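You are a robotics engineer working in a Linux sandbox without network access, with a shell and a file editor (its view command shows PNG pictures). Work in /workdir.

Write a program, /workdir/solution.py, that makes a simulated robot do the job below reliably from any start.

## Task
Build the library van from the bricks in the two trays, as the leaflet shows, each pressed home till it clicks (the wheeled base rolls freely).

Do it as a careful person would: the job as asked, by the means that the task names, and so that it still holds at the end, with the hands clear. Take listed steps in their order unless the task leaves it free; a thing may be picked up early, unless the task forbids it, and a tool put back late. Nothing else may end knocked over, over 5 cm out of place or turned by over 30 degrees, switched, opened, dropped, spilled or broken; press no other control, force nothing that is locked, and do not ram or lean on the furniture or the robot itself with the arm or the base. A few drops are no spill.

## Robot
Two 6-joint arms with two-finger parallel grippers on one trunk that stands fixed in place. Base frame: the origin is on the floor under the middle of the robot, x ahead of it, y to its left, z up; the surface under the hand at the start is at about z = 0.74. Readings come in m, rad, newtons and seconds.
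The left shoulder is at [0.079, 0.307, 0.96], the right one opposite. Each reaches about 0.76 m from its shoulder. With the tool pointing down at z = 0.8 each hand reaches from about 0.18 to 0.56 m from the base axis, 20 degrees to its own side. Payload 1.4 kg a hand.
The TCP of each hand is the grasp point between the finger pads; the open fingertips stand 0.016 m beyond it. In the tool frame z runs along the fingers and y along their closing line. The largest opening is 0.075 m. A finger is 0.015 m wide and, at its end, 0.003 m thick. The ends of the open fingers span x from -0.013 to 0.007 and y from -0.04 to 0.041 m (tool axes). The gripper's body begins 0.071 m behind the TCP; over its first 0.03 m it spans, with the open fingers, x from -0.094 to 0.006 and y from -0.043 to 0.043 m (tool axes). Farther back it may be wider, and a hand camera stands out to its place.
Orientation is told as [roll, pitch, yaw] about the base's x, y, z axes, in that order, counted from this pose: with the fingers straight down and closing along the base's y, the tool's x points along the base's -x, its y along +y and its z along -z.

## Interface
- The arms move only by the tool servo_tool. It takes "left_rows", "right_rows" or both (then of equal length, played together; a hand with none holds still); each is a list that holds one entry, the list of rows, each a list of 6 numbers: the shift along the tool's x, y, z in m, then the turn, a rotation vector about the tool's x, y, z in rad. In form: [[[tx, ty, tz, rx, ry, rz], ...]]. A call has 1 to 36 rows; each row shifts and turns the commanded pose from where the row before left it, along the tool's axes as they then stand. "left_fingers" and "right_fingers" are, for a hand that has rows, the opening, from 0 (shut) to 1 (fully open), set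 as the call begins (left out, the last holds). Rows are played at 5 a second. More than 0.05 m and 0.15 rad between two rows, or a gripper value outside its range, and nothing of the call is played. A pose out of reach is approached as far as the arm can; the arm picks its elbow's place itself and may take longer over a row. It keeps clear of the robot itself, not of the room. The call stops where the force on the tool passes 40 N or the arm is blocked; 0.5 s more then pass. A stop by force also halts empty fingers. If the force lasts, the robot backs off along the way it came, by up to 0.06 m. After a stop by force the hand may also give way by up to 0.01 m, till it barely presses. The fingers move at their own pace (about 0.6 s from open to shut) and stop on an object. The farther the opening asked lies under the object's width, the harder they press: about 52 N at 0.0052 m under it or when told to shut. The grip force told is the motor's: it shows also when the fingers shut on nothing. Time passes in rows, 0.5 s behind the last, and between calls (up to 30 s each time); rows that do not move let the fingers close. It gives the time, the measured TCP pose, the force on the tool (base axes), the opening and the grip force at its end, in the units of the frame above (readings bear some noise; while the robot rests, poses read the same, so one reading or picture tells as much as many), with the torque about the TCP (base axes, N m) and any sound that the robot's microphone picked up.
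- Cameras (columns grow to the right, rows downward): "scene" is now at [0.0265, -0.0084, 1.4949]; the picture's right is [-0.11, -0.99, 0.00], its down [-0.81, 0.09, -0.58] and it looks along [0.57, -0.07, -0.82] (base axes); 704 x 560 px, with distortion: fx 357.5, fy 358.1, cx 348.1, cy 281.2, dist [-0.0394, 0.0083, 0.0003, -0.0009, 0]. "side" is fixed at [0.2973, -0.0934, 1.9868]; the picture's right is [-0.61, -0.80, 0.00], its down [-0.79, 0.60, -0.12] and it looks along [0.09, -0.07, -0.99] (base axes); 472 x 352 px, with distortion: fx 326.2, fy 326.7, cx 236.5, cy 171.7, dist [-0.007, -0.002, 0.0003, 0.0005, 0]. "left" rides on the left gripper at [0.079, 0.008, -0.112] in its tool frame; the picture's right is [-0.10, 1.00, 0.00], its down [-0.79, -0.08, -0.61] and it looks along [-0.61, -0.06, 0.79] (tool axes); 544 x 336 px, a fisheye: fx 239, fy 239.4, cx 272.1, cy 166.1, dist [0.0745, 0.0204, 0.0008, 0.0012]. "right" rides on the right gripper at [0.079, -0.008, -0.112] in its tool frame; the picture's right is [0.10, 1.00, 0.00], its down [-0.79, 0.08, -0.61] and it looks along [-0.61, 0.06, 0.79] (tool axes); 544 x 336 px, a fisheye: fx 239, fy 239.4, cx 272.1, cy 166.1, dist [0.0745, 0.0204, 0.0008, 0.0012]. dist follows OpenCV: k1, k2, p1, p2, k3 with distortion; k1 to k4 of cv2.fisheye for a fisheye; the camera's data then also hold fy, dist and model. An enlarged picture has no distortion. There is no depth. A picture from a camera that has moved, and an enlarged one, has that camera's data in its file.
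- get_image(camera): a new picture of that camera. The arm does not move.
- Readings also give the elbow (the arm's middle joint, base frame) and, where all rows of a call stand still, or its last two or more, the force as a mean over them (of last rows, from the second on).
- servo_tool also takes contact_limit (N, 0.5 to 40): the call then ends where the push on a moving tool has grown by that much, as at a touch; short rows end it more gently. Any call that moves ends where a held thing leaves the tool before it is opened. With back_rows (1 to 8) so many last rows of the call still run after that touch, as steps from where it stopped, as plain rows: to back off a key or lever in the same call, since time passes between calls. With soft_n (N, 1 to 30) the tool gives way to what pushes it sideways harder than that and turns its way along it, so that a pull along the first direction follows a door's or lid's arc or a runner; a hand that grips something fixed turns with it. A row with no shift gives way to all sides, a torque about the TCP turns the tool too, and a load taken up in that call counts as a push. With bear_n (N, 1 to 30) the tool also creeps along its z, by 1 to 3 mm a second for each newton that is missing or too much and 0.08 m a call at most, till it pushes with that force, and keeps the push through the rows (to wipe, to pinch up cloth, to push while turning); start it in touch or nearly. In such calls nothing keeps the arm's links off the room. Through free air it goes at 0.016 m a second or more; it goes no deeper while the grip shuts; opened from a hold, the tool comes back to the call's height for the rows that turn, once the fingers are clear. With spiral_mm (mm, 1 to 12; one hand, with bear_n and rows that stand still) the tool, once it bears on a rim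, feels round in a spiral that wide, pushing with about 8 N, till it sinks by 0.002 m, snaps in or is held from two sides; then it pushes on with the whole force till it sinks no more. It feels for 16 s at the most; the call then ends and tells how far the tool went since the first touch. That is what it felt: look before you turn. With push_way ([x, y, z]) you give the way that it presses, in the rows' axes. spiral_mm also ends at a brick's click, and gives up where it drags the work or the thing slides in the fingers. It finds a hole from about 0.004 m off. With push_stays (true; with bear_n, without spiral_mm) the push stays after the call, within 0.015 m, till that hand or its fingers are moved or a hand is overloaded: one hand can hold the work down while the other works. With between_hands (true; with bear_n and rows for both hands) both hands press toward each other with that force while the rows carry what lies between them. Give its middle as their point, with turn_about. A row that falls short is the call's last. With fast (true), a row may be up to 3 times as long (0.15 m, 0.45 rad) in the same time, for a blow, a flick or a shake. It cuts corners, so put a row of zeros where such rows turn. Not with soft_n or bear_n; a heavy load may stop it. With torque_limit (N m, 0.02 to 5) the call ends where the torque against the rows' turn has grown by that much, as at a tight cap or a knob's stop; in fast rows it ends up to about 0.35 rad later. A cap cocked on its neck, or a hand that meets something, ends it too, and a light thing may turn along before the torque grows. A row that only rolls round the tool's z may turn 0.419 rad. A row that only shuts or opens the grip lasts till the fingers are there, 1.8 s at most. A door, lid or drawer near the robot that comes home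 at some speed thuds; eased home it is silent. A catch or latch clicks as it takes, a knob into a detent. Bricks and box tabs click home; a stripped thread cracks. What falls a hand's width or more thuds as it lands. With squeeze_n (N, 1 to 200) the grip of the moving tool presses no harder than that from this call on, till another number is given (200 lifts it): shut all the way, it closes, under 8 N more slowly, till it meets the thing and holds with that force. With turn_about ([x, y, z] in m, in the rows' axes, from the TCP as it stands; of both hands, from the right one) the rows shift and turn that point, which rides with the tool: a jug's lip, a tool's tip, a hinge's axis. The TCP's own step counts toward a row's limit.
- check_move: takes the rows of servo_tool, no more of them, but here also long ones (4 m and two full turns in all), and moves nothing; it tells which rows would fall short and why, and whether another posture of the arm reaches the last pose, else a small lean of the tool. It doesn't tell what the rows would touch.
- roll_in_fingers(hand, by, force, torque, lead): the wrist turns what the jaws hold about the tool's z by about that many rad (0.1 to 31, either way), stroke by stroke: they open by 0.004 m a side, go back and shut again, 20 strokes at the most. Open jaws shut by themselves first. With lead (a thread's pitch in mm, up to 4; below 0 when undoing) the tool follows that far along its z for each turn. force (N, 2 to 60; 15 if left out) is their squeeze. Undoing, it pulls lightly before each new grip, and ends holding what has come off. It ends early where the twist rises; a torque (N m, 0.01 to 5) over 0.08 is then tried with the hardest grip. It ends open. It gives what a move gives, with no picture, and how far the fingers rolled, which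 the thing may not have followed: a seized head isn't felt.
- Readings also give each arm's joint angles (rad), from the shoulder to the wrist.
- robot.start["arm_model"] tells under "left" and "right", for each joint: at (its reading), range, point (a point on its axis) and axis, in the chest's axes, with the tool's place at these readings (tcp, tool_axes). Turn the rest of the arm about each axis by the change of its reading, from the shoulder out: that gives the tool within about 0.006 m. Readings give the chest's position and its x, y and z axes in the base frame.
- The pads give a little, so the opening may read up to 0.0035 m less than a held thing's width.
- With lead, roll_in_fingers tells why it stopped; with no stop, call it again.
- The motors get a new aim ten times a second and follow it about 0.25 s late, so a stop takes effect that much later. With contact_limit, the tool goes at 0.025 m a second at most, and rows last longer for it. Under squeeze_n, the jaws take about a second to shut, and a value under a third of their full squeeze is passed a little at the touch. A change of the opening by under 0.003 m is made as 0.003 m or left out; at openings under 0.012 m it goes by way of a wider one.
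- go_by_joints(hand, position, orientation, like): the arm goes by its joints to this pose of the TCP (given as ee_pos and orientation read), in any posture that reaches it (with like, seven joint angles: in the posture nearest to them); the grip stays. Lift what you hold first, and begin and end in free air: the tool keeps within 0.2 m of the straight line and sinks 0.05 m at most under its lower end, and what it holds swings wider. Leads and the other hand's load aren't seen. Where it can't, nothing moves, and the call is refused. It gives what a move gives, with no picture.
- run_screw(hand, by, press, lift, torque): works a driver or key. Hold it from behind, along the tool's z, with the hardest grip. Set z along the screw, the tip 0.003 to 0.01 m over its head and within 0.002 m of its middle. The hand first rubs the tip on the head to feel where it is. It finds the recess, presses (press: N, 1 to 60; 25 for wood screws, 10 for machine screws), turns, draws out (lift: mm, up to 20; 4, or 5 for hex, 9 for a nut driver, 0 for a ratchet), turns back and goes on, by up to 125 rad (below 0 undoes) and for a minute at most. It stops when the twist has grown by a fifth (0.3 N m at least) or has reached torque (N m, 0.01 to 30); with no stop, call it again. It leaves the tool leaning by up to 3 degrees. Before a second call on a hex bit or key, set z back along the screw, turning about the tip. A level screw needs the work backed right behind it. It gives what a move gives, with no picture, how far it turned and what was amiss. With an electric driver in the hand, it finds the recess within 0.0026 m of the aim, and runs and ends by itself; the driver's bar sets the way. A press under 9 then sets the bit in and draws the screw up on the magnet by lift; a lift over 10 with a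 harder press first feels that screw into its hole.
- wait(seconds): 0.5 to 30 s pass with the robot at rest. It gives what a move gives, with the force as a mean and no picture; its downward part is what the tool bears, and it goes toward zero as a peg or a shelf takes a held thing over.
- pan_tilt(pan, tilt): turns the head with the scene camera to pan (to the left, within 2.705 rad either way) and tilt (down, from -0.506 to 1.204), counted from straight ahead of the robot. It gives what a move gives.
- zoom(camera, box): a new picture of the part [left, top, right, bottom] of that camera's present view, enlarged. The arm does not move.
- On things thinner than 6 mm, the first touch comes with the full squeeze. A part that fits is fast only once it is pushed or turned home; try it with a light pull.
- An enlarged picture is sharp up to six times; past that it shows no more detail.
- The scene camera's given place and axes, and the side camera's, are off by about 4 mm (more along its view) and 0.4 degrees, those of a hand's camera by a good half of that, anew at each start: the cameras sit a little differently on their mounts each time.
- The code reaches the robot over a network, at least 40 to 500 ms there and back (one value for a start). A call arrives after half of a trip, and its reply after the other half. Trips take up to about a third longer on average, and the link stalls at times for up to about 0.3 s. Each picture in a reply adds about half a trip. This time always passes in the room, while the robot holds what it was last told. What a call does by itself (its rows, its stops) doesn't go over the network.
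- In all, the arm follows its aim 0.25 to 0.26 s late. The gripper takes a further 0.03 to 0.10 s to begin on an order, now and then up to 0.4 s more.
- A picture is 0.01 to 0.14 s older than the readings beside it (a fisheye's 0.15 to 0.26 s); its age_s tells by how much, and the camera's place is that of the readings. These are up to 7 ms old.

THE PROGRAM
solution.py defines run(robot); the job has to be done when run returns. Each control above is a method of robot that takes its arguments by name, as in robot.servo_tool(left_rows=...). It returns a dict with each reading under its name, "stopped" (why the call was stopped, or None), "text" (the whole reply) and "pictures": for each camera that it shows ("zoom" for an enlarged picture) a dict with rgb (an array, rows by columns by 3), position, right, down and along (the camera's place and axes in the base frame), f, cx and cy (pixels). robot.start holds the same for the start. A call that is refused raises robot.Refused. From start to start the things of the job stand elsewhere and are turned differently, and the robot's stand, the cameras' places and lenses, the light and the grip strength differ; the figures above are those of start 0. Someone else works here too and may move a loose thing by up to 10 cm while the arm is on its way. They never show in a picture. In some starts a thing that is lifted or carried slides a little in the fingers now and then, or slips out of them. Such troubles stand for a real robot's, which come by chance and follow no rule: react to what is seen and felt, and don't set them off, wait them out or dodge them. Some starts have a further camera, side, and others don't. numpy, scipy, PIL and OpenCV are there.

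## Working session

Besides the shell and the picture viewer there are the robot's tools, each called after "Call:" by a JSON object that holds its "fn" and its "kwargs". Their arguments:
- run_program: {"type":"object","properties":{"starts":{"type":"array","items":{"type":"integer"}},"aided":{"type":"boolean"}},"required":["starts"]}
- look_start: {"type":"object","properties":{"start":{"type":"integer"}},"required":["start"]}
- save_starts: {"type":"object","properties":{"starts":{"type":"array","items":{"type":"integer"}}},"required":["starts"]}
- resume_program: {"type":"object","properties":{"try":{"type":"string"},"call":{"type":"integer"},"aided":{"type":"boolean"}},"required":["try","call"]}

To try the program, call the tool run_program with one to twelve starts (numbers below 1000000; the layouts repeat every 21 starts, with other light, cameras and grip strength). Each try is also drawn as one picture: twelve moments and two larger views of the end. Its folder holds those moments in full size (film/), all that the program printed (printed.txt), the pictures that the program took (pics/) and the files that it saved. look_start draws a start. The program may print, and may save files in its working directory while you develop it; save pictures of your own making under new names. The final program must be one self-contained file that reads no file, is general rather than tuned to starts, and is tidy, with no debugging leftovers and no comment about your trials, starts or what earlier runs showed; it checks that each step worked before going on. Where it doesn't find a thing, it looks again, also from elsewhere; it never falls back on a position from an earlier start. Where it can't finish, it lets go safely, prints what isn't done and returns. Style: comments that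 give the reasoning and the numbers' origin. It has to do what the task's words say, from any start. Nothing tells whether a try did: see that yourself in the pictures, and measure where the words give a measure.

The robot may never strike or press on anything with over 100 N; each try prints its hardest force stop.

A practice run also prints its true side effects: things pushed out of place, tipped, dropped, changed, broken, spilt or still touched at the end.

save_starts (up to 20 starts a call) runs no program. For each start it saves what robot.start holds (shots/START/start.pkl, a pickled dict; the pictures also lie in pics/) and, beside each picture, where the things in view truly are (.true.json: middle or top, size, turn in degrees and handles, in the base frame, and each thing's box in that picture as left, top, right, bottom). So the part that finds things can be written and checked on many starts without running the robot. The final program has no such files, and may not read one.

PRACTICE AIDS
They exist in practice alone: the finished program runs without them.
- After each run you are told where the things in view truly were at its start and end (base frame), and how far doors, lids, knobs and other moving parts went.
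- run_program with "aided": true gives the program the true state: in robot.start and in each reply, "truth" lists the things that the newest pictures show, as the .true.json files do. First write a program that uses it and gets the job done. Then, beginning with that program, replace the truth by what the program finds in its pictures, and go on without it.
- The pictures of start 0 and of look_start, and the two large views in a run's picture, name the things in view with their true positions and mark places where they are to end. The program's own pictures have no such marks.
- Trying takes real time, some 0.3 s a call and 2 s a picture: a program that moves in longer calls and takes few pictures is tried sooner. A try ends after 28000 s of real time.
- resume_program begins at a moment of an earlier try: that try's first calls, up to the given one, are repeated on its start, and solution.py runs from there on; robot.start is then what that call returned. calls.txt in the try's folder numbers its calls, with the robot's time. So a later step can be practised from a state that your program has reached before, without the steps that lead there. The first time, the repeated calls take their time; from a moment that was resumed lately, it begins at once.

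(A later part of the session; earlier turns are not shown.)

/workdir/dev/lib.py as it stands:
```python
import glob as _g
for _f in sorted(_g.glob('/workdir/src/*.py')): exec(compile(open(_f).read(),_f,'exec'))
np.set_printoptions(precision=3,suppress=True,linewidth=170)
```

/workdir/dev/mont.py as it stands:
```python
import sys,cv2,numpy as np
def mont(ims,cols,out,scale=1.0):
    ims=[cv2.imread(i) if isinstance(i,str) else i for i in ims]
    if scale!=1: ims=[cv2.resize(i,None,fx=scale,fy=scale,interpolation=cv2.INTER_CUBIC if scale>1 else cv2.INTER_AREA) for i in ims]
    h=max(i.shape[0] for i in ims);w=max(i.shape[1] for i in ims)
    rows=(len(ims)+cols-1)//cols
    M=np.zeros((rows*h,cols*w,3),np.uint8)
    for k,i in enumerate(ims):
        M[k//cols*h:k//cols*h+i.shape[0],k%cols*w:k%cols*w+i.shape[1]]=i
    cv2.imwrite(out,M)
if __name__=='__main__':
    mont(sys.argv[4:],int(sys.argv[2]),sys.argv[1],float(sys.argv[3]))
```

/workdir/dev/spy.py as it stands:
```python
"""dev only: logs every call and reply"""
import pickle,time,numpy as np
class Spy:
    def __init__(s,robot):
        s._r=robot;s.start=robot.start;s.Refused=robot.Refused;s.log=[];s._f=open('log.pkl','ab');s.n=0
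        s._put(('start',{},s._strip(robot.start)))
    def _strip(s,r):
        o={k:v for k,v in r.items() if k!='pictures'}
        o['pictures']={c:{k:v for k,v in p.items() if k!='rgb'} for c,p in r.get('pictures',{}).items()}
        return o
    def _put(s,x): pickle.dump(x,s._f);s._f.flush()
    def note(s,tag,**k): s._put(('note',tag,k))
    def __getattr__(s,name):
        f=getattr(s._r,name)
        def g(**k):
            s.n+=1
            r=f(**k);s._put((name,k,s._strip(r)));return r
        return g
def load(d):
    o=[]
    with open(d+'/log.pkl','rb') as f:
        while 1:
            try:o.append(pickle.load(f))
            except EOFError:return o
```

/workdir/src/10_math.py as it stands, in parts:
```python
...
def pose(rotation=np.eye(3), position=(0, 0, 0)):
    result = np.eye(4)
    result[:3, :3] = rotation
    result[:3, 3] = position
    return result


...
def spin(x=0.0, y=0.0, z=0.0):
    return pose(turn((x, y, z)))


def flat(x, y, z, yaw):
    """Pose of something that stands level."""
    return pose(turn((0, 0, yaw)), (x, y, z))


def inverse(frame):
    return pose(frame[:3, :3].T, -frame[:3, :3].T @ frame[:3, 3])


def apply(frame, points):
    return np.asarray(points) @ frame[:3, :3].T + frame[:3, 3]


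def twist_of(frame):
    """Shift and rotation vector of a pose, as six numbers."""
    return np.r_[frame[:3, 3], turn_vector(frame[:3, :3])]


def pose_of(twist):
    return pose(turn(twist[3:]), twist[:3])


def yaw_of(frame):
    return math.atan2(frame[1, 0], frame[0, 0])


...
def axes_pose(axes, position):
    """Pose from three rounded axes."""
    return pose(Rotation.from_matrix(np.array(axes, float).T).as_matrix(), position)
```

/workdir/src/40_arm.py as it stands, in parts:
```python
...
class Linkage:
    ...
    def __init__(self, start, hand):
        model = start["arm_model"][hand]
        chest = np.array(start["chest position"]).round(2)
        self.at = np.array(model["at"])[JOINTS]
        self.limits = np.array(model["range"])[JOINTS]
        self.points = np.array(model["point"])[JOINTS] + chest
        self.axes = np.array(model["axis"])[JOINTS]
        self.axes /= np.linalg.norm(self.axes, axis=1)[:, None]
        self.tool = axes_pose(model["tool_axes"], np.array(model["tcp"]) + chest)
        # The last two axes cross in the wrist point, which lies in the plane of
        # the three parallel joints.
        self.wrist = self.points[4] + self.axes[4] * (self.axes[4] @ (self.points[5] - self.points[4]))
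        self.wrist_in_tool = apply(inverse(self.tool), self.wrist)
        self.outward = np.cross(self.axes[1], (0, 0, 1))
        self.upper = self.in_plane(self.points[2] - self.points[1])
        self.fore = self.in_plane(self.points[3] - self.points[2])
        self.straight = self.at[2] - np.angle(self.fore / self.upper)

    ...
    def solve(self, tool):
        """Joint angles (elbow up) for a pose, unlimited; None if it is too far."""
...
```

View /workdir/dev/m1.png

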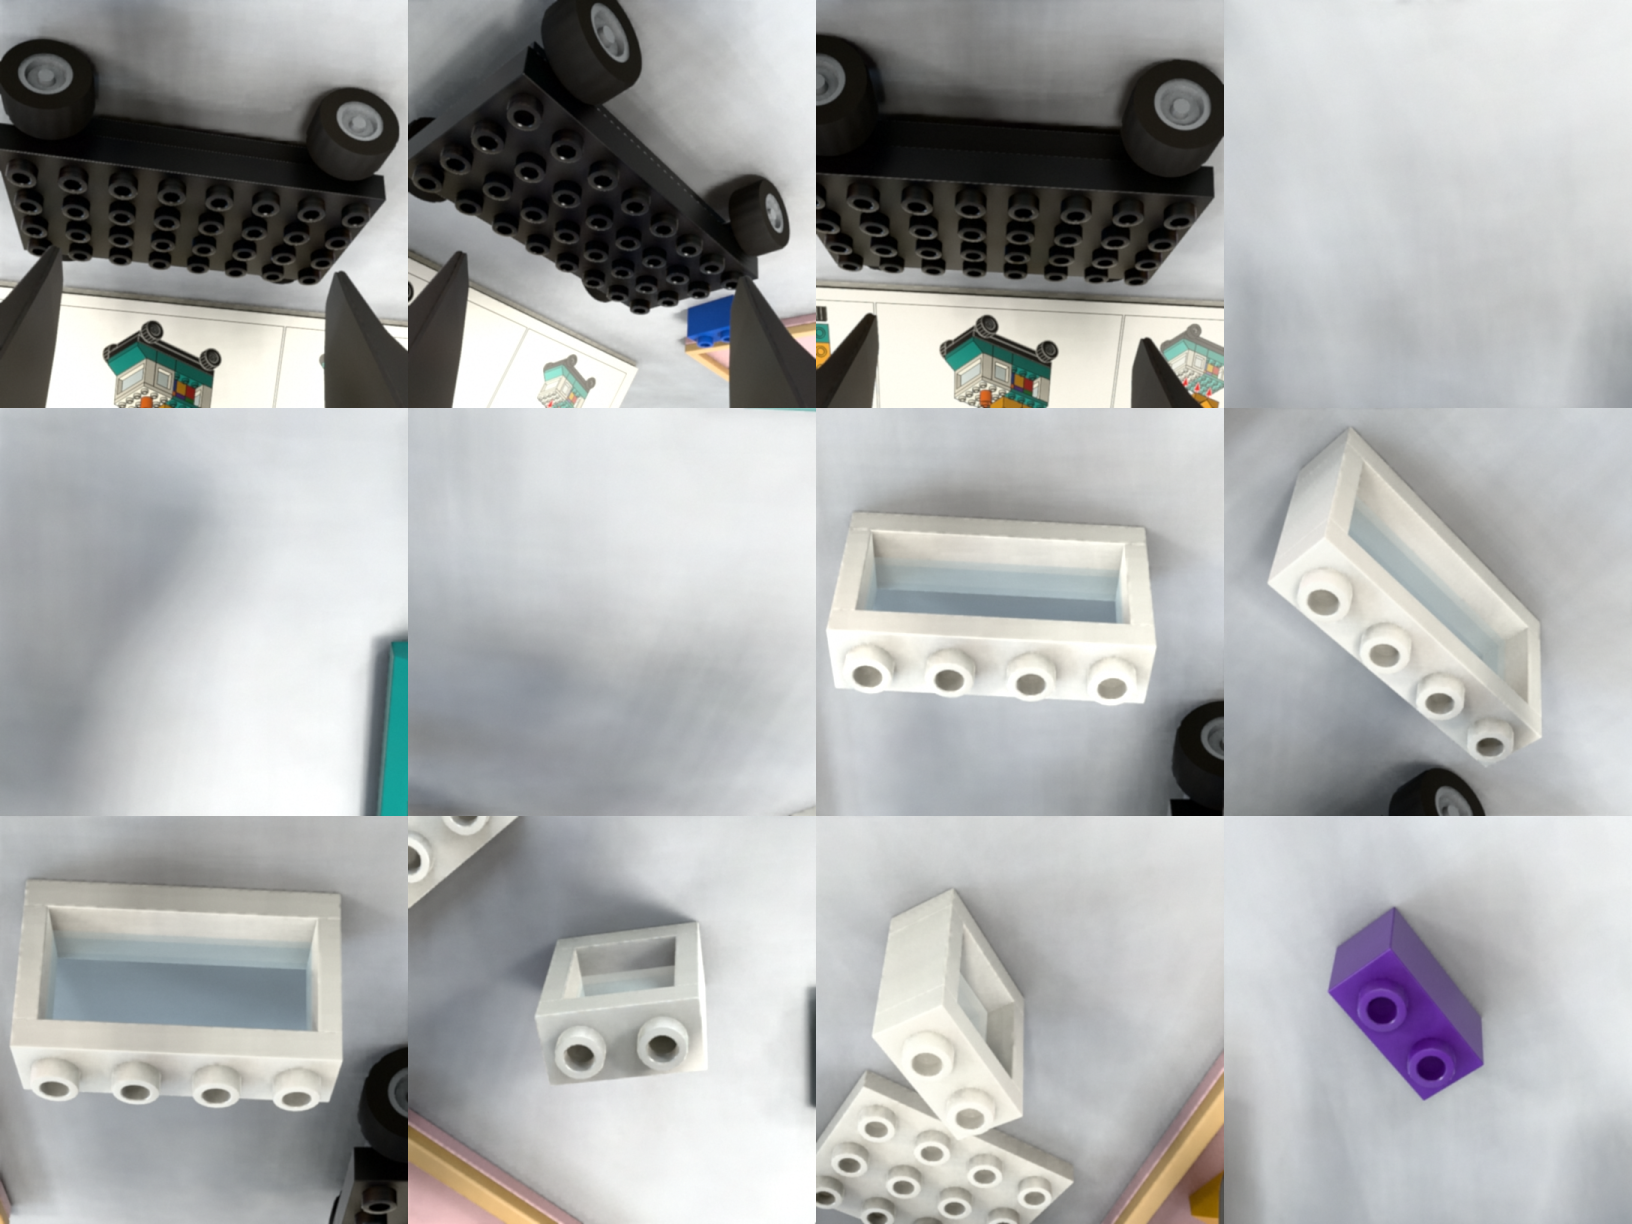

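View /workdir/dev/m2.png

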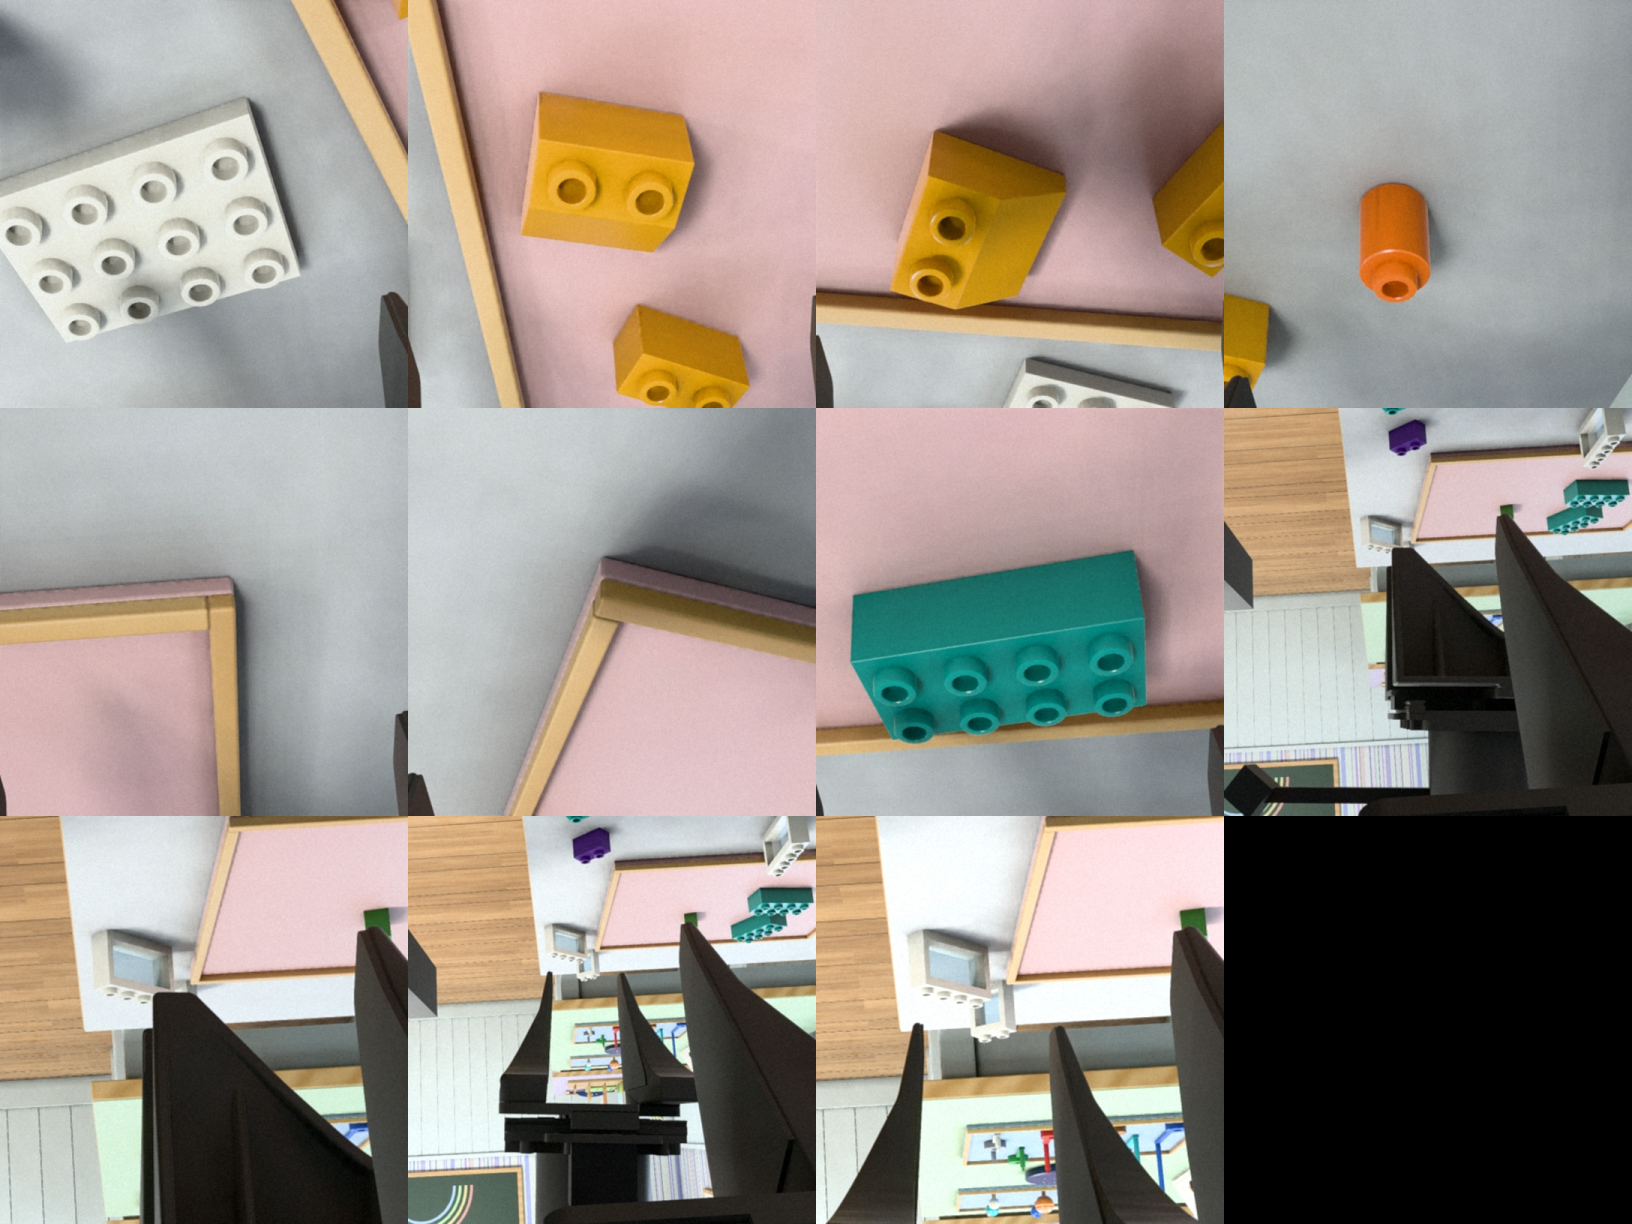

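```bash
cd /workdir; cat > src/20_shapes.py <<'E'

# ---------------------------------------------------------------------------
# Models of the parts. Their measures come from fitting them to close-ups.
# A part's frame lies in the middle of its underside, x along its longer side
# (on a sloped brick: down the slope).
# ---------------------------------------------------------------------------

PITCH = 16 * MM
BRICK_HEIGHT = 19.2 * MM
PLATE_HEIGHT = 6.4 * MM
DIM = dict(gap=0.1, stud_r=4.7, stud_hole=2.9, stud_h=4.2, toe=3.4, post=4.0, sill=6.4, lintel=5.0,
           deck=31.8, deck_t=9.6, axle=48.0, wheel_r=14.0, wheel_in=33.0, wheel_out=45.0, hub=8.0,
           round_r=7.8, keel=8.0, keel_x=60.0, keel_y=28.0, h=19.2, ph=6.4, wh=38.4)


def half_spaces(corners):
    """Rows (n, d) of the planes n.p + d <= 0 that bound the corners' hull."""
    planes = ConvexHull(corners).equations
    return planes[np.unique(planes.round(5) + 0.0, axis=0, return_index=True)[1]]


def box_corners(low, high):
    return np.array(list(itertools.product(*zip(low, high))), float)


class Solids:
    """Convex bodies, for hiding and collision tests."""

    def __init__(self, hulls=()):
        self.hulls = [np.asarray(hull) for hull in hulls]
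        planes = [half_spaces(hull) for hull in self.hulls]
        count = max([len(p) for p in planes], default=1)
        self.planes = np.array([np.resize(p, (count, 4)) for p in planes]).reshape(-1, count, 4)

    def moved(self, frame):
        other = Solids()
        other.hulls = [apply(frame, hull) for hull in self.hulls]
        other.planes = self.planes @ inverse(frame)
        return other

    def __add__(self, more):
        both = Solids()
        both.hulls = self.hulls + more.hulls
        count = max(self.planes.shape[1], more.planes.shape[1])
        both.planes = np.concatenate([p[:, np.arange(count) % p.shape[1]]
                                      for p in (self.planes, more.planes)])
        return both

    def distance(self, points):
        """A lower bound of each point's distance from the bodies; negative inside."""
        if not self.hulls:
            return np.full(len(points), np.inf)
        return (self.planes[..., :3] @ points.T + self.planes[..., 3:]).max(1).min(0)

    def hide(self, points, eye, grow=-0.15 * MM):
        """Which points cannot be seen from the eye."""
        hidden = np.zeros(len(points), bool)
        for planes in self.planes:
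            at_point = planes[:, :3] @ points.T + (planes[:, 3:] - grow)
            at_eye = (planes[:, :3] @ eye + planes[:, 3] - grow)[:, None]
            crossing = at_point / (at_point - at_eye + 1e-15)
            enter = np.where(at_point > 0, np.where(at_eye > 0, 2, crossing), 0).max(0)
            leave = np.where(at_eye > 0, crossing, 1).min(0)
            hidden |= enter < leave
        return hidden


def line(start, end):
    """Points along an edge, each followed by the edge's direction; corners are left out."""
    start, end = np.array(start, float), np.array(end, float)
    length = np.linalg.norm(end - start)
    count = max(1, int(length / (2 * MM)))
    along = (np.arange(count)[:, None] + 0.75) / (count + 0.5)
    return np.hstack([start + along * (end - start), np.tile((end - start) / length, (count, 1))])


def ring(centre, radius, axis=2, count=16):
    """The same for a circle about one of the three axes."""
    angle = (np.arange(count) + 0.5) * 2 * math.pi / count
    first, second = np.eye(3)[(axis + 1) % 3], np.eye(3)[(axis + 2) % 3]
    cos, sin = np.cos(angle)[:, None], np.sin(angle)[:, None]
    return np.hstack([centre + radius * (cos * first + sin * second), cos * second - sin * first])


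def prism(profile, low, high):
    """Corners and edges of an (x, z) outline drawn out along y."""
    ends = [[(x, y, z) for x, z in profile] for y in (low, high)]
    edges = [line(a, b) for a, b in zip(*ends)]
    edges += [line(end[i - 1], end[i]) for end in ends for i in range(len(end))]
    return np.array(ends[0] + ends[1]), np.vstack(edges)


def rectangle(half, bottom, top):
    return [(-half, bottom), (half, bottom), (half, top), (-half, top)]


class Shape:
    """Something rigid: its bodies, their edges, and its cylinders (two ends and a radius)."""

    def __init__(self, hulls, edges, studs=(), barrels=()):
        self.bare_edges = np.vstack(edges)
        self.studs = np.array(studs, float).reshape(-1, 3)
        self.barrels = list(barrels)
        self.bodies = Solids(hulls)
        radius, hole, up = DIM["stud_r"] * MM, DIM["stud_hole"] * MM, np.array([0, 0, DIM["stud_h"] * MM])
        stud = np.vstack([ring(up, radius), ring(up, hole), ring(0 * up, radius, count=12)])
        self.edges = np.vstack([self.bare_edges] + [stud + np.r_[at, 0, 0, 0] for at in self.studs])
        knob = Solids([np.vstack([ring(z, radius, count=8)[:, :3] for z in (0 * up, up)])])
        self.solids = sum((knob.moved(pose(position=at)) for at in self.studs), self.bodies)
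        self.corners = np.vstack(self.solids.hulls)
        self.low, self.high = self.corners.min(0), self.corners.max(0)
        self.middle = (self.low + self.high) / 2

    def moved(self, frame):
        other = object.__new__(Shape)
        other.bare_edges, other.edges = (np.hstack([apply(frame, e[:, :3]), e[:, 3:] @ frame[:3, :3].T])
                                         for e in (self.bare_edges, self.edges))
        other.studs, other.corners = apply(frame, self.studs), apply(frame, self.corners)
        other.barrels = [(apply(frame, a), apply(frame, b), r) for a, b, r in self.barrels]
        other.bodies, other.solids = self.bodies.moved(frame), self.solids.moved(frame)
        other.low, other.high = other.corners.min(0), other.corners.max(0)
        other.middle = (other.low + other.high) / 2
        return other

    def joined(self, other):
        """Both as one, without the studs and edges that they cover."""
        bodies = self.bodies + other.bodies
        studs = np.vstack([self.studs, other.studs])
        studs = studs[bodies.distance(studs + (0, 0, 2 * MM)) > 0]
        edges = np.vstack([self.bare_edges[other.bodies.distance(self.bare_edges[:, :3]) > 0.45 * MM],
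                           other.bare_edges])
        return Shape(bodies.hulls, [edges], studs, self.barrels + other.barrels)

    def seen_from(self, eye):
        """The edge points, with the cylinders' outlines, that show from there."""
        edges = [self.edges]
        for start, end, radius in self.barrels:
            side = np.cross(end - start, eye - start)
            side *= radius / (np.linalg.norm(side) + 1e-12)
            edges += [line(start + s, end + s) for s in (side, -side)]
        edges = np.vstack(edges)
        return edges[~self.solids.hide(edges[:, :3], eye)]


def stud_grid(columns, rows, height):
    return [((i - (columns - 1) / 2) * PITCH, (j - (rows - 1) / 2) * PITCH, height)
            for i in range(columns) for j in range(rows)]


def half_width(studs):
    return studs * PITCH / 2 - DIM["gap"] * MM


def make_brick(columns, rows, height):
    hull, edges = prism(rectangle(half_width(columns), 0, height), -half_width(rows), half_width(rows))
    return Shape([hull], [edges], stud_grid(columns, rows, height))


def make_slope(rows):
    half, height = half_width(2), DIM["h"] * MM
    profile = [(-half, 0), (half, 0), (half, DIM["toe"] * MM), (0, height), (-half, height)]
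    hull, edges = prism(profile, -half_width(rows), half_width(rows))
    return Shape([hull], [edges], stud_grid(2, rows, height)[:rows])


def make_window(columns):
    half, depth, height = half_width(columns), half_width(1), DIM["wh"] * MM
    inner, sill, lintel = half - DIM["post"] * MM, DIM["sill"] * MM, height - DIM["lintel"] * MM
    bars = [box_corners((a, -depth, c), (b, depth, d)) for a, b, c, d in (
        (-half, half, 0, sill), (-half, half, lintel, height),
        (-half, -inner, 0, height), (inner, half, 0, height))]
    edges = [prism(profile, -depth, depth)[1]
             for profile in (rectangle(half, 0, height), rectangle(inner, sill, lintel))]
    return Shape(bars, edges, stud_grid(columns, 1, height))


def make_round():
    radius, ends = DIM["round_r"] * MM, np.array([(0, 0, 0), (0, 0, DIM["h"] * MM)])
    rims = [ring(end, radius, count=24) for end in ends]
    return Shape([np.vstack([ring(end, radius, count=12)[:, :3] for end in ends])], rims,
                 ends[1:], [(ends[0], ends[1], radius)])


def make_base():
    D = {k: v * MM for k, v in DIM.items()}
    deck, edges = prism(rectangle(half_width(8), D["deck"] - D["deck_t"], D["deck"]),
                        -half_width(4), half_width(4))
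    keel, keel_edges = prism(rectangle(D["keel_x"], D["keel"], D["deck"] - D["deck_t"]), -D["keel_y"], D["keel_y"])
    hulls, edges, barrels = [deck, keel], [edges, keel_edges[keel_edges[:, 2] < D["deck"] - D["deck_t"] - MM]], []
    for x, side in itertools.product((-D["axle"], D["axle"]), (-1, 1)):
        ends = np.array([(x, side * y, D["wheel_r"]) for y in (D["wheel_in"], D["wheel_out"])])
        hulls.append(np.vstack([ring(end, D["wheel_r"], 1, 14)[:, :3] for end in ends]))
        edges += [ring(end, D["wheel_r"], 1, 32) for end in ends] + [ring(ends[1], D["hub"], 1, 20)]
        barrels.append((ends[0], ends[1], D["wheel_r"]))
    return Shape(hulls, edges, stud_grid(8, 4, D["deck"]), barrels)


MAKERS = {
    "base": make_base,
    "brick 2x4": lambda: make_brick(4, 2, DIM["h"] * MM),
    "brick 1x2": lambda: make_brick(2, 1, DIM["h"] * MM),
    "plate 2x4": lambda: make_brick(4, 2, DIM["ph"] * MM),
    "plate 3x4": lambda: make_brick(4, 3, DIM["ph"] * MM),
    "slope 2x4": lambda: make_slope(4),
    "slope 2x2": lambda: make_slope(2),
    "window 1x2": lambda: make_window(2),
    "window 1x4": lambda: make_window(4),
    "round 1x1": make_round,
}
SHAPES = {name: make() for name, make in MAKERS.items()}

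E
cat > src/30_vision.py <<'E'

# ---------------------------------------------------------------------------
# Fitting a model to a picture
# ---------------------------------------------------------------------------

class Picture:
    """An enlarged (so undistorted) picture, with the camera's pose in the base frame."""

    def __init__(self, data, camera=None):
        self.rgb = np.asarray(data["rgb"])
        self.f, self.centre = data["f"], np.array([data["cx"], data["cy"]])
        self.size = np.array(self.rgb.shape[1::-1])
        self.camera = camera_pose(data) if camera is None else camera
        self.smooth = cv2.GaussianBlur(self.rgb.astype(np.float32), (0, 0), 1.0)
        self.slopes = [cv2.Sobel(self.smooth, cv2.CV_32F, 1 - axis, axis, scale=1 / 8) for axis in (0, 1)]
        # What counts as a faint edge: well above the grain, and less where it is dark.
        grain = np.median(np.abs(self.slopes[0][::3, ::3]))
        light = cv2.blur(self.smooth.mean(2), (7, 7))
        self.faint = (1.0 + 4 * grain) * (0.35 + light / 220)
        self.fields = {}

    @property
    def eye(self):
        return self.camera[:3, 3]

    def project(self, points):
        """Pixels and depths of base-frame points."""
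        local = apply(inverse(self.camera), points)
        depth = np.maximum(local[..., 2:], 1e-3)
        return self.f * local[..., :2] / depth + self.centre, depth[..., 0]

    def on_level(self, pixels, height):
        """Where the rays of these pixels meet a level plane."""
        pixels = np.asarray(pixels, float)
        rays = np.concatenate([(pixels - self.centre) / self.f, np.ones_like(pixels[..., :1])], -1)
        rays = rays @ self.camera[:3, :3].T
        return self.eye + rays * (height - self.eye[2]) / rays[..., 2:]

    def holds(self, pixels, margin=2):
        return ((pixels > margin) & (pixels < self.size - 1 - margin)).all(-1)

    def scale_at(self, point):
        """Pixels per metre there."""
        return self.f / self.project(point)[1]

    def sample(self, image, pixels):
        pixels = np.asarray(pixels, np.float32)
        grid = pixels.reshape(len(pixels), -1, 2)
        found = cv2.remap(image, grid, None, cv2.INTER_LINEAR, borderMode=cv2.BORDER_REPLICATE)
        return found.reshape(pixels.shape[:-1] + image.shape[2:])

    def edges_across(self, pixels, normals, reach):
        """Offsets and weights (0 to 1) of all edges that cross each short search line."""
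        steps = np.arange(-reach - 1, reach + 2)
        spots = pixels[:, None] + steps[:, None] * normals[:, None]
        gx, gy = (self.sample(slope, spots) for slope in self.slopes)
        nx, ny = normals[:, 0, None, None], normals[:, 1, None, None]
        across = np.sqrt(((gx * nx + gy * ny) ** 2).mean(2))
        along = np.sqrt(((gx * ny - gy * nx) ** 2).mean(2))
        before, here, after = across[:, :-2], across[:, 1:-1], across[:, 2:]
        peak = (here > before) & (here >= after)
        offsets = steps[1:-1] + np.where(peak, 0.5 * (before - after) / (before - 2 * here + after - 1e-9), 0)
        faint = self.sample(self.faint, spots[:, 1:-1])
        clear = np.maximum(here - 1.5 * along[:, 1:-1], 0) ** 2
        return offsets, peak * clear / (here ** 2 + faint ** 2)

    def direction_field(self, shrink):
        """Edge direction (doubled angle) times certainty, at a coarser scale."""
        if shrink not in self.fields:
            small = cv2.resize(self.smooth, None, fx=1 / shrink, fy=1 / shrink, interpolation=cv2.INTER_AREA)
            faint = cv2.resize(self.faint, small.shape[1::-1], interpolation=cv2.INTER_AREA)
            gx, gy = (cv2.Sobel(small, cv2.CV_32F, 1 - axis, axis, scale=1 / 8) for axis in (0, 1))
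            xx, yy, xy = (gx * gx).mean(2), (gy * gy).mean(2), (gx * gy).mean(2)
            norm = xx + yy + (faint * (1 + 0.5 * shrink)) ** 2
            self.fields[shrink] = np.dstack([(xx - yy) / norm, 2 * xy / norm])
        return self.fields[shrink]


def camera_pose(data):
    return axes_pose([data[axis] for axis in ("right", "down", "along")], data["position"])


def visible_edges(picture, shape, frame, screens=None):
    """The model's edge points that neither it nor the screens (base frame) hide."""
    edges = shape.seen_from(apply(inverse(frame), picture.eye))
    if screens is not None:
        edges = edges[~screens.hide(apply(frame, edges[:, :3]), picture.eye, grow=0.7 * MM)]
    return edges


def trace(picture, edges, frame):
    """Pixels of edge points and the edges' normals in the picture."""
    pixels = picture.project(apply(frame, edges[:, :3]))[0]
    tangents = picture.project(apply(frame, edges[:, :3] + 1e-4 * edges[:, 3:]))[0] - pixels
    tangents /= np.linalg.norm(tangents, axis=1)[:, None] + 1e-12
    return pixels, tangents[:, ::-1] * (1, -1)


def search(picture, shape, guesses, reach, screens=None, cell=0.9 * MM):
    """Slide each guess over the picture; give (score, pose) of its best match, best first.

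    A match scores the agreement of the edges' directions, which averages to
    nothing over clutter. The pose is moved in its own x-y plane.
    """
    scale = picture.scale_at(apply(guesses[0], shape.middle))
    shrink = max(1, round(scale * cell))
    span = int(reach * scale / shrink) + 1
    field = cv2.copyMakeBorder(picture.direction_field(shrink), *[2 * span] * 4, cv2.BORDER_CONSTANT)
    windows = np.lib.stride_tricks.sliding_window_view(field, (2 * span + 1, 2 * span + 1), (0, 1))
    matches = []
    for guess in guesses:
        edges = visible_edges(picture, shape, guess, screens)
        edges = edges[np.linspace(0, len(edges) - 1, min(len(edges), 400)).astype(int)]
        pixels, normals = trace(picture, edges, guess)
        cells = np.rint((pixels + 0.5) / shrink - 0.5).astype(int) + span
        inside = ((cells >= 0) & (cells < windows.shape[1::-1])).all(1)
        if inside.sum() < 12:
            continue
        nx, ny = normals[inside].T
        wanted = np.stack([nx * nx - ny * ny, 2 * nx * ny], 1).astype(np.float32)
        scores = np.tensordot(wanted, windows[cells[inside, 1], cells[inside, 0]], 2) / len(edges)
        row, column = np.unravel_index(scores.argmax(), scores.shape)
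        middle = apply(guess, shape.middle)
        pixel = picture.project(middle)[0] + (np.array([column, row]) - span) * shrink
        ray = picture.camera[:3, :3] @ np.r_[(pixel - picture.centre) / picture.f, 1]
        spot = picture.eye + ray * ((middle - picture.eye) @ guess[:3, 2]) / (ray @ guess[:3, 2])
        matches.append((float(scores.max()), pose(position=spot - middle) @ guess))
    return sorted(matches, key=lambda match: -match[0])


class Fit:
    """A fitted pose, the share of the model's edges found there, and the pose's covariance."""

    def __init__(self, frame, score=0.0, count=0, covariance=np.eye(6)):
        self.frame, self.score, self.count, self.covariance = frame, score, count, covariance


def refine(picture, shape, guess, spread, reach=2 * MM, screens=None, prior=None):
    """Pull the model's edges onto the picture's.

    spread: how far the pose may be from the prior (default: the guess), as three
    shifts and three turns in the model's axes. Every edge near a model point
    pulls on it, inside a window that narrows step by step.
    """
    frame, prior = guess, guess if prior is None else prior
    stiffness = np.diag(1 / np.asarray(spread, float) ** 2)
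    widest = max(2.0, reach * picture.scale_at(apply(guess, shape.middle)))
    for stage, window in enumerate((widest, max(2.0, widest / 2), 2.0)):
        if stage != 1:
            edges = visible_edges(picture, shape, frame, screens)
        pixels, normals = trace(picture, edges, frame)
        inside = picture.holds(pixels)
        if inside.sum() < 12:
            return Fit(guess)
        points, pixels, normals = edges[inside, :3], pixels[inside], normals[inside]
        offsets, weights = picture.edges_across(pixels, normals, int(window) + 2)
        # How each point moves along its normal when the pose changes.
        local = inverse(picture.camera) @ frame
        x, y, z = apply(local, points).T
        nx, ny = normals.T
        pull = np.stack([nx, ny, -(nx * x + ny * y) / z], 1) * (picture.f / z)[:, None] @ local[:3, :3]
        rates = np.hstack([pull, np.cross(points, pull)])
        away, change = twist_of(inverse(prior) @ frame), np.zeros(6)
        for width in np.geomspace(window / 2, max(0.8, window / 5), 7):
            near = weights * np.exp(-0.5 * ((offsets - (rates @ change)[:, None]) / width) ** 2)
            total = near.sum(1)
            targets = (near * offsets).sum(1) / (total + 1e-9)
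            # Neighbouring points err alike, so each counts as thrice as vague as the window.
            trust = total / (total + 0.3) / (3 * width) ** 2
            normal = rates.T @ (rates * trust[:, None]) + stiffness
            change = np.linalg.solve(normal, rates.T @ (trust * targets) - stiffness @ away)
        frame = frame @ pose_of(change)
    return Fit(frame, float(near.max(1).mean()), len(points), np.linalg.inv(normal))

E
cat > dev/util.py <<'E'
import glob,json,os
from lib import *
import lib
from spy import load
from mont import mont
def picdata(png):
    d=json.load(open(png[:-4]+'.json'));d['rgb']=cv2.imread(png)[:,:,::-1].copy();return d
def draw(pic,items,screens=None,im=None,up=1):
    im=cv2.resize(pic.rgb[:,:,::-1].copy(),None,fx=up,fy=up,interpolation=cv2.INTER_CUBIC) if im is None else im
    for k,(shape,frame) in enumerate(items):
        e=visible_edges(pic,shape,frame,screens)
        for u in pic.project(apply(frame,e[:,:3]))[0]:
            cv2.circle(im,(int(((u[0]+.5)*up-.5)*16),int(((u[1]+.5)*up-.5)*16)),14,[(0,0,255),(255,0,255),(255,100,0)][k%3],-1,cv2.LINE_AA,4)
    return im
def txt(im,s,p=(4,16),c=(0,0,0)):
    cv2.putText(im,s,p,0,.5,(255,255,255),3,cv2.LINE_AA);cv2.putText(im,s,p,0,.5,c,1,cv2.LINE_AA);return im
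def ts(T): 
    t=twist_of(T);return np.r_[t[:3]*1e3,t[3:]/DEG].round(2)
E
cat > dev/c1.py <<'E'
import sys,time,pickle; sys.path.insert(0,'/workdir/dev')
from util import *
F=sorted(glob.glob('runs/006_start0/pics/*_zoom.png'))
L=[(0,'base',(.611,-.098,.74),94),(1,'base',(.611,-.098,.74),94),(2,'base',(.611,-.098,.74),94),(6,'window 1x4',(.526,-.212,.74),90),(7,'window 1x4',(.526,-.212,.74),90),(8,'window 1x4',(.526,-.212,.74),90),
(9,'window 1x2',(.425,.003,.74),48),(10,'window 1x2',(.425,.003,.74),48),(11,'brick 1x2',(.352,-.217,.74),-141),(12,'brick 1x2',(.352,-.217,.74),-141),(16,'plate 3x4',(.495,.02,.74),None),(17,'slope 2x2',(.47,.10,.746),None),(18,'slope 2x2',(.47,.10,.746),None),(19,'round 1x1',(.585,.43,.74),0),(22,'brick 2x4',(.625,.245,.746),-83)]
ims=[];out=[]
for i,n,p,yaw in L:
    pic=Picture(picdata(F[i]));S=SHAPES[n];t=time.time()
    ys=np.arange(0,360,5) if yaw is None else yaw+np.arange(-8,9,4)
    m=search(pic,S,[flat(p[0],p[1],p[2]+dz,y*DEG) for y in ys for dz in(-.008,0,.008)],.03)
    fs=[refine(pic,S,g[1],[.01]*3+[.1]*3,3*MM) for g in m[:4]]
    fs=[refine(pic,S,f.frame,[.01]*3+[.1]*3,1.5*MM) for f in fs]
    f=max(fs,key=lambda f:f.score)
    print(n,'%.2f'%m[0][0],np.array([f.score for f in fs]),f.count,ts(inverse(flat(*p,0))@f.frame@spin(z=-yaw_of(f.frame))),'%.1f'%(yaw_of(f.frame)/DEG),'%.2fs'%(time.time()-t))
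    ims.append(draw(pic,[(S,f.frame)]));out.append((F[i],n,f.frame))
pickle.dump(out,open('dev/c1.pkl','wb'))
mont([ims[i] for i in(0,1,2,4,5,7,8,10,12,13,14,11)],4,'dev/m1.png',.8)
E
python3 dev/c1.py
```

```text
base 0.36 [0.368 0.106 0.051 0.093] 1654 [  3.    -5.63 -10.22  -1.61   2.62  -0.03] 97.2 0.45s
base 0.37 [0.346 0.347 0.041 0.042] 1711 [ 3.61 -2.79 -7.84 -0.44  2.31 -0.  ] 96.9 0.44s
base 0.30 [0.067 0.052 0.07  0.05 ] 1298 [-25.32 -11.13   9.31  -1.24  -1.56   0.02] 97.4 0.43s
window 1x4 0.49 [0.415 0.415 0.415 0.415] 422 [-0.37 -6.4  -6.69 -0.27  3.32 -0.  ] 92.7 0.13s
window 1x4 0.44 [0.383 0.383 0.383 0.383] 436 [ 0.9  -1.27 -6.84  0.56  2.88  0.02] 92.8 0.13s
window 1x4 0.51 [0.46  0.46  0.461 0.46 ] 423 [  0.07  -5.99 -11.08  -1.35   3.26  -0.03] 93.2 0.14s
window 1x2 0.47 [0.407 0.406 0.407 0.406] 255 [-1.89 -5.03 -6.96 -1.36  3.82 -0.06] 51.1 0.07s
window 1x2 0.45 [0.429 0.429 0.429 0.429] 255 [  5.22 -12.55  -6.27  -1.51   2.76  -0.03] 49.9 0.08s
brick 1x2 0.66 [0.57 0.57 0.57 0.57] 171 [-2.53 -4.92 -5.44  0.54  3.59 -0.06] -138.7 0.05s
brick 1x2 0.68 [0.629 0.629 0.629 0.629] 169 [ 0.7   1.82 -8.89  0.53  2.4  -0.02] -138.2 0.05s
plate 3x4 0.39 [0.517 0.517 0.517 0.517] 611 [ -0.71 -15.35  -2.42  -2.24  -0.51   0.02] 74.8 1.21s
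slope 2x2 0.50 [0.415 0.415 0.415 0.415] 208 [-4.29 -2.81 -3.2  -3.3  -4.41 -0.08] -16.9 0.52s
slope 2x2 0.44 [0.398 0.398 0.398 0.274] 208 [-9.26 -7.43 -4.59 -3.09 -2.59 -0.07] -16.9 0.52s
round 1x1 0.71 [0.552 0.52  0.55  0.549] 89 [ 5.96 -8.21 -0.27  0.72 -2.27  0.02] -3.1 0.04s
brick 2x4 0.52 [0.537 0.537 0.537 0.537] 443 [ 7.37 -4.99 -0.92 -0.81 -1.94  0.02] -85.9 0.14s
```

View /workdir/dev/m1.png

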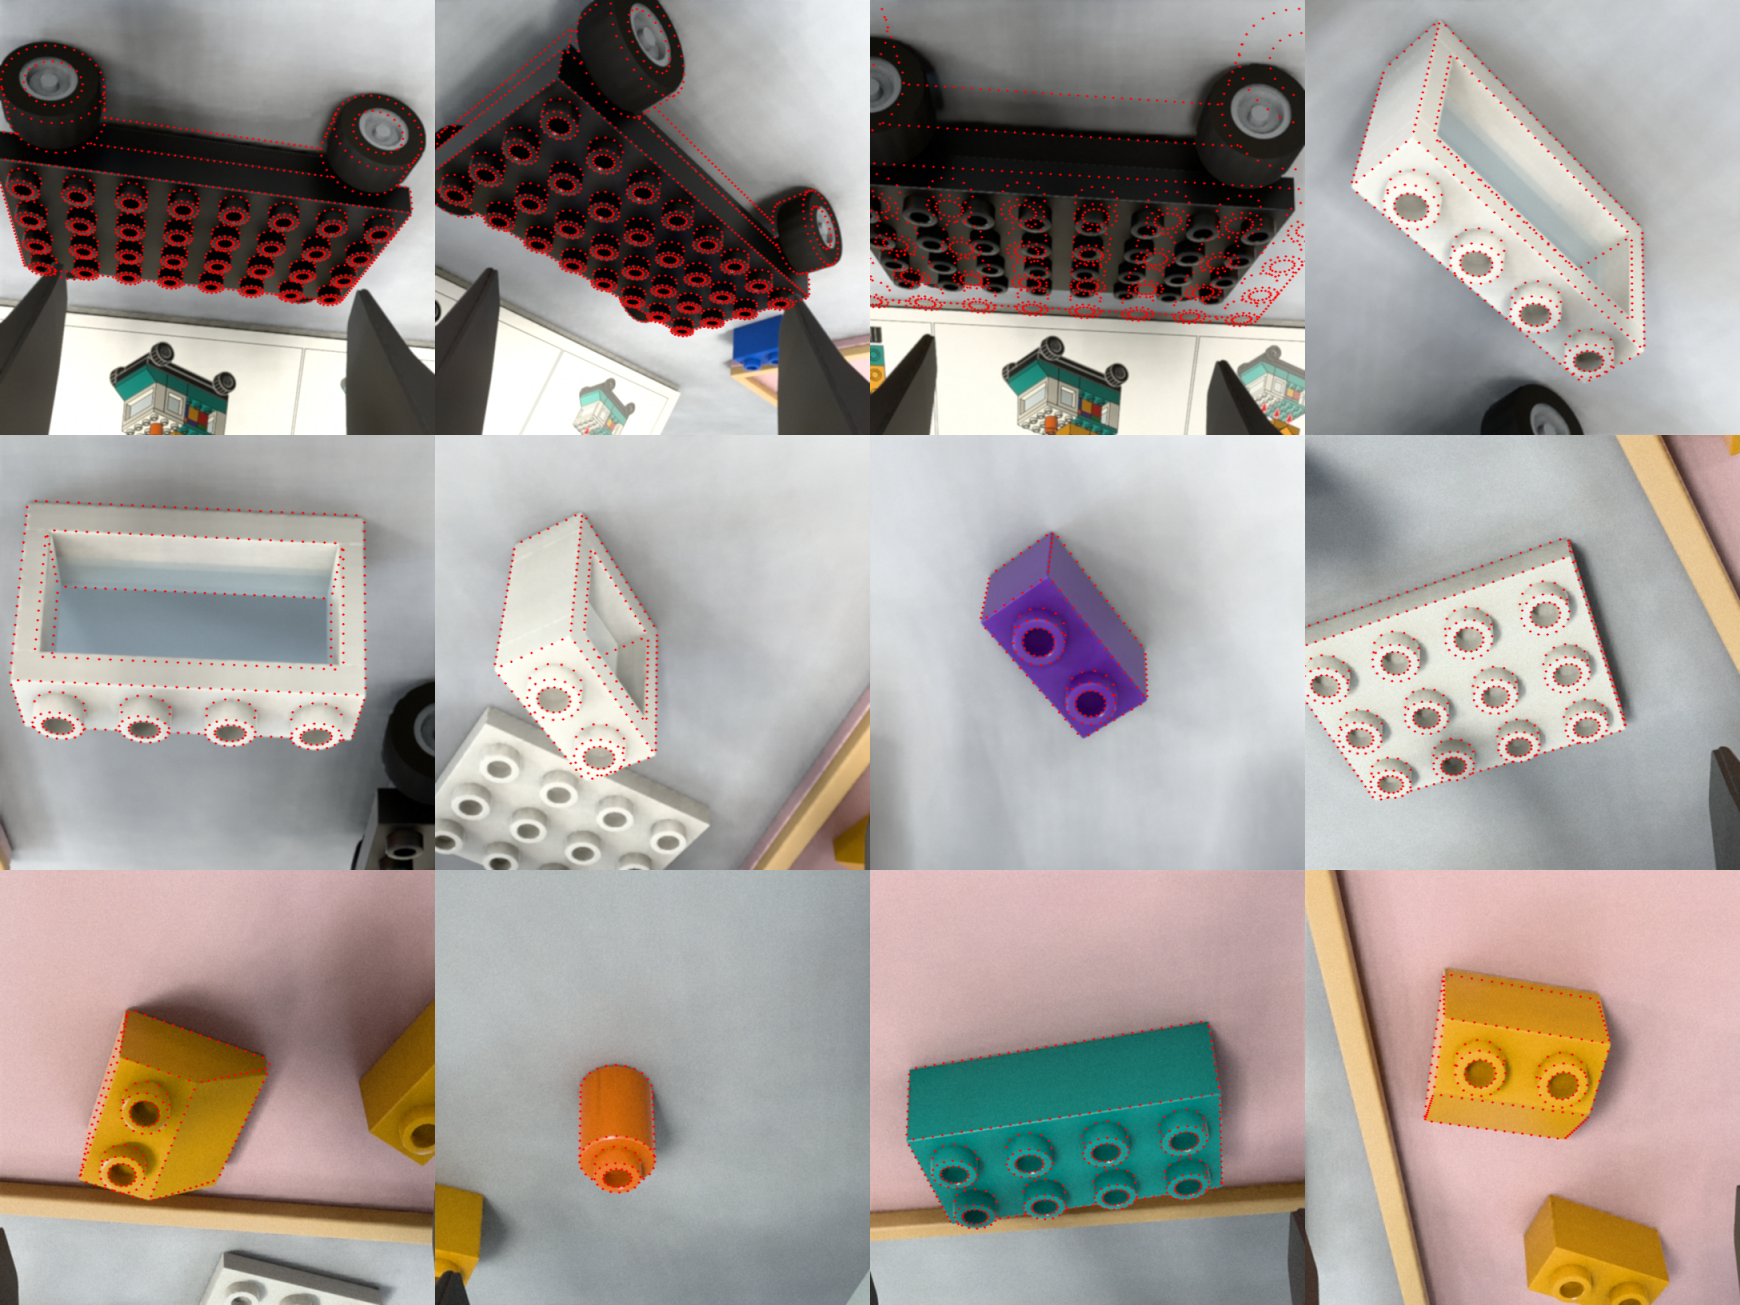

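```bash
cd /workdir; cat > dev/c2.py <<'E'
import sys,time,pickle; sys.path.insert(0,'/workdir/dev')
from util import *
O=pickle.load(open('dev/c1.pkl','rb'));O=[[Picture(picdata(f)),n,T] for f,n,T in O]
o=O.pop(2)
# base in a scene zoom too
pic=Picture(picdata('runs/002_start0/pics/008_zoom.png'));m=search(pic,SHAPES['base'],[flat(.611,-.098,.74,y*DEG) for y in(92,94,96)],.02)
O.append([pic,'base',refine(pic,SHAPES['base'],m[0][1],[.01,.01,.01,.02,.02,.1]).frame])
pic=Picture(picdata('runs/002_start0/pics/009_zoom.png'));m=search(pic,SHAPES['slope 2x4'],[flat(.401,-.141,.74,y*DEG) for y in(23,25,27)],.02)
O.append([pic,'slope 2x4',refine(pic,SHAPES['slope 2x4'],m[0][1],[.01,.01,.01,.02,.02,.1]).frame])
rel={'toe':'slope','post':'win','sill':'win','lintel':'win','wh':'win','round_r':'round','ph':'plate'}
for k in('deck_t','axle','wheel_r','wheel_in','wheel_out','hub','keel','keel_x','keel_y','deck'):rel[k]='base'
def ev(key,keep=False):
    S={};t=0
    for o in O:
        if rel.get(key,'') not in o[1]: continue
        if o[1] not in S:S[o[1]]=MAKERS[o[1]]()
        f=refine(o[0],S[o[1]],o[2],[.01]*3+[.1]*3,.8*MM);t+=f.score*(f.count**.3 if rel.get(key)=='base' else 1)
        if keep:o[2]=f.frame
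    return t
for rnd,(st,n) in enumerate(((.4,8),(.2,4),(.1,3))):
    for k in ['stud_hole','stud_r','stud_h','toe','post','sill','lintel','round_r','axle','deck','wheel_r','wheel_out','wheel_in','hub','deck_t','keel','keel_x','keel_y','gap','h','ph','wh']:
        c=DIM[k];s=st if k in rel and k not in('ph','wh') else .07;m=n if s>.07 else 3
        vs=c+s*np.arange(-m,m+1);sc=[]
        for v in vs: DIM[k]=v;sc.append(ev(k))
        DIM[k]=round(float(vs[np.argmax(sc)]),2);ev(k,True)
    print(DIM,ev(''))
mont([draw(o[0],[(MAKERS[o[1]](),o[2])]) for o in (O[0],O[1],O[-2])],3,'dev/m1.png',1)
E
time python3 dev/c2.py
```

```text
{'gap': 0.17, 'stud_r': 4.7, 'stud_hole': 2.9, 'stud_h': 4.34, 'toe': 6.6, 'post': 4.8, 'sill': 6.0, 'lintel': 5.8, 'deck': 33.0, 'deck_t': 12.8, 'axle': 49.2, 'wheel_r': 14.0, 'wheel_in': 33.0, 'wheel_out': 45.4, 'hub': 7.6, 'round_r': 7.8, 'keel': 10.8, 'keel_x': 56.8, 'keel_y': 24.8, 'h': 18.99, 'ph': 6.61, 'wh': 38.19} 8.886858039220044
{'gap': 0.17, 'stud_r': 4.7, 'stud_hole': 2.9, 'stud_h': 4.34, 'toe': 6.8, 'post': 4.8, 'sill': 6.0, 'lintel': 6.0, 'deck': 33.2, 'deck_t': 12.8, 'axle': 49.2, 'wheel_r': 14.0, 'wheel_in': 33.0, 'wheel_out': 45.2, 'hub': 7.6, 'round_r': 7.8, 'keel': 10.8, 'keel_x': 57.0, 'keel_y': 24.8, 'h': 18.99, 'ph': 6.75, 'wh': 38.26} 8.924061369176313
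{'gap': 0.24, 'stud_r': 4.7, 'stud_hole': 2.9, 'stud_h': 4.27, 'toe': 6.8, 'post': 4.7, 'sill': 5.9, 'lintel': 6.0, 'deck': 33.2, 'deck_t': 12.8, 'axle': 49.2, 'wheel_r': 14.0, 'wheel_in': 33.0, 'wheel_out': 45.2, 'hub': 7.7, 'round_r': 7.8, 'keel': 10.7, 'keel_x': 57.0, 'keel_y': 24.8, 'h': 18.99, 'ph': 6.82, 'wh': 38.26} 9.047471352820658
real	0m53.242s
user	0m53.196s
sys	0m0.360s
```

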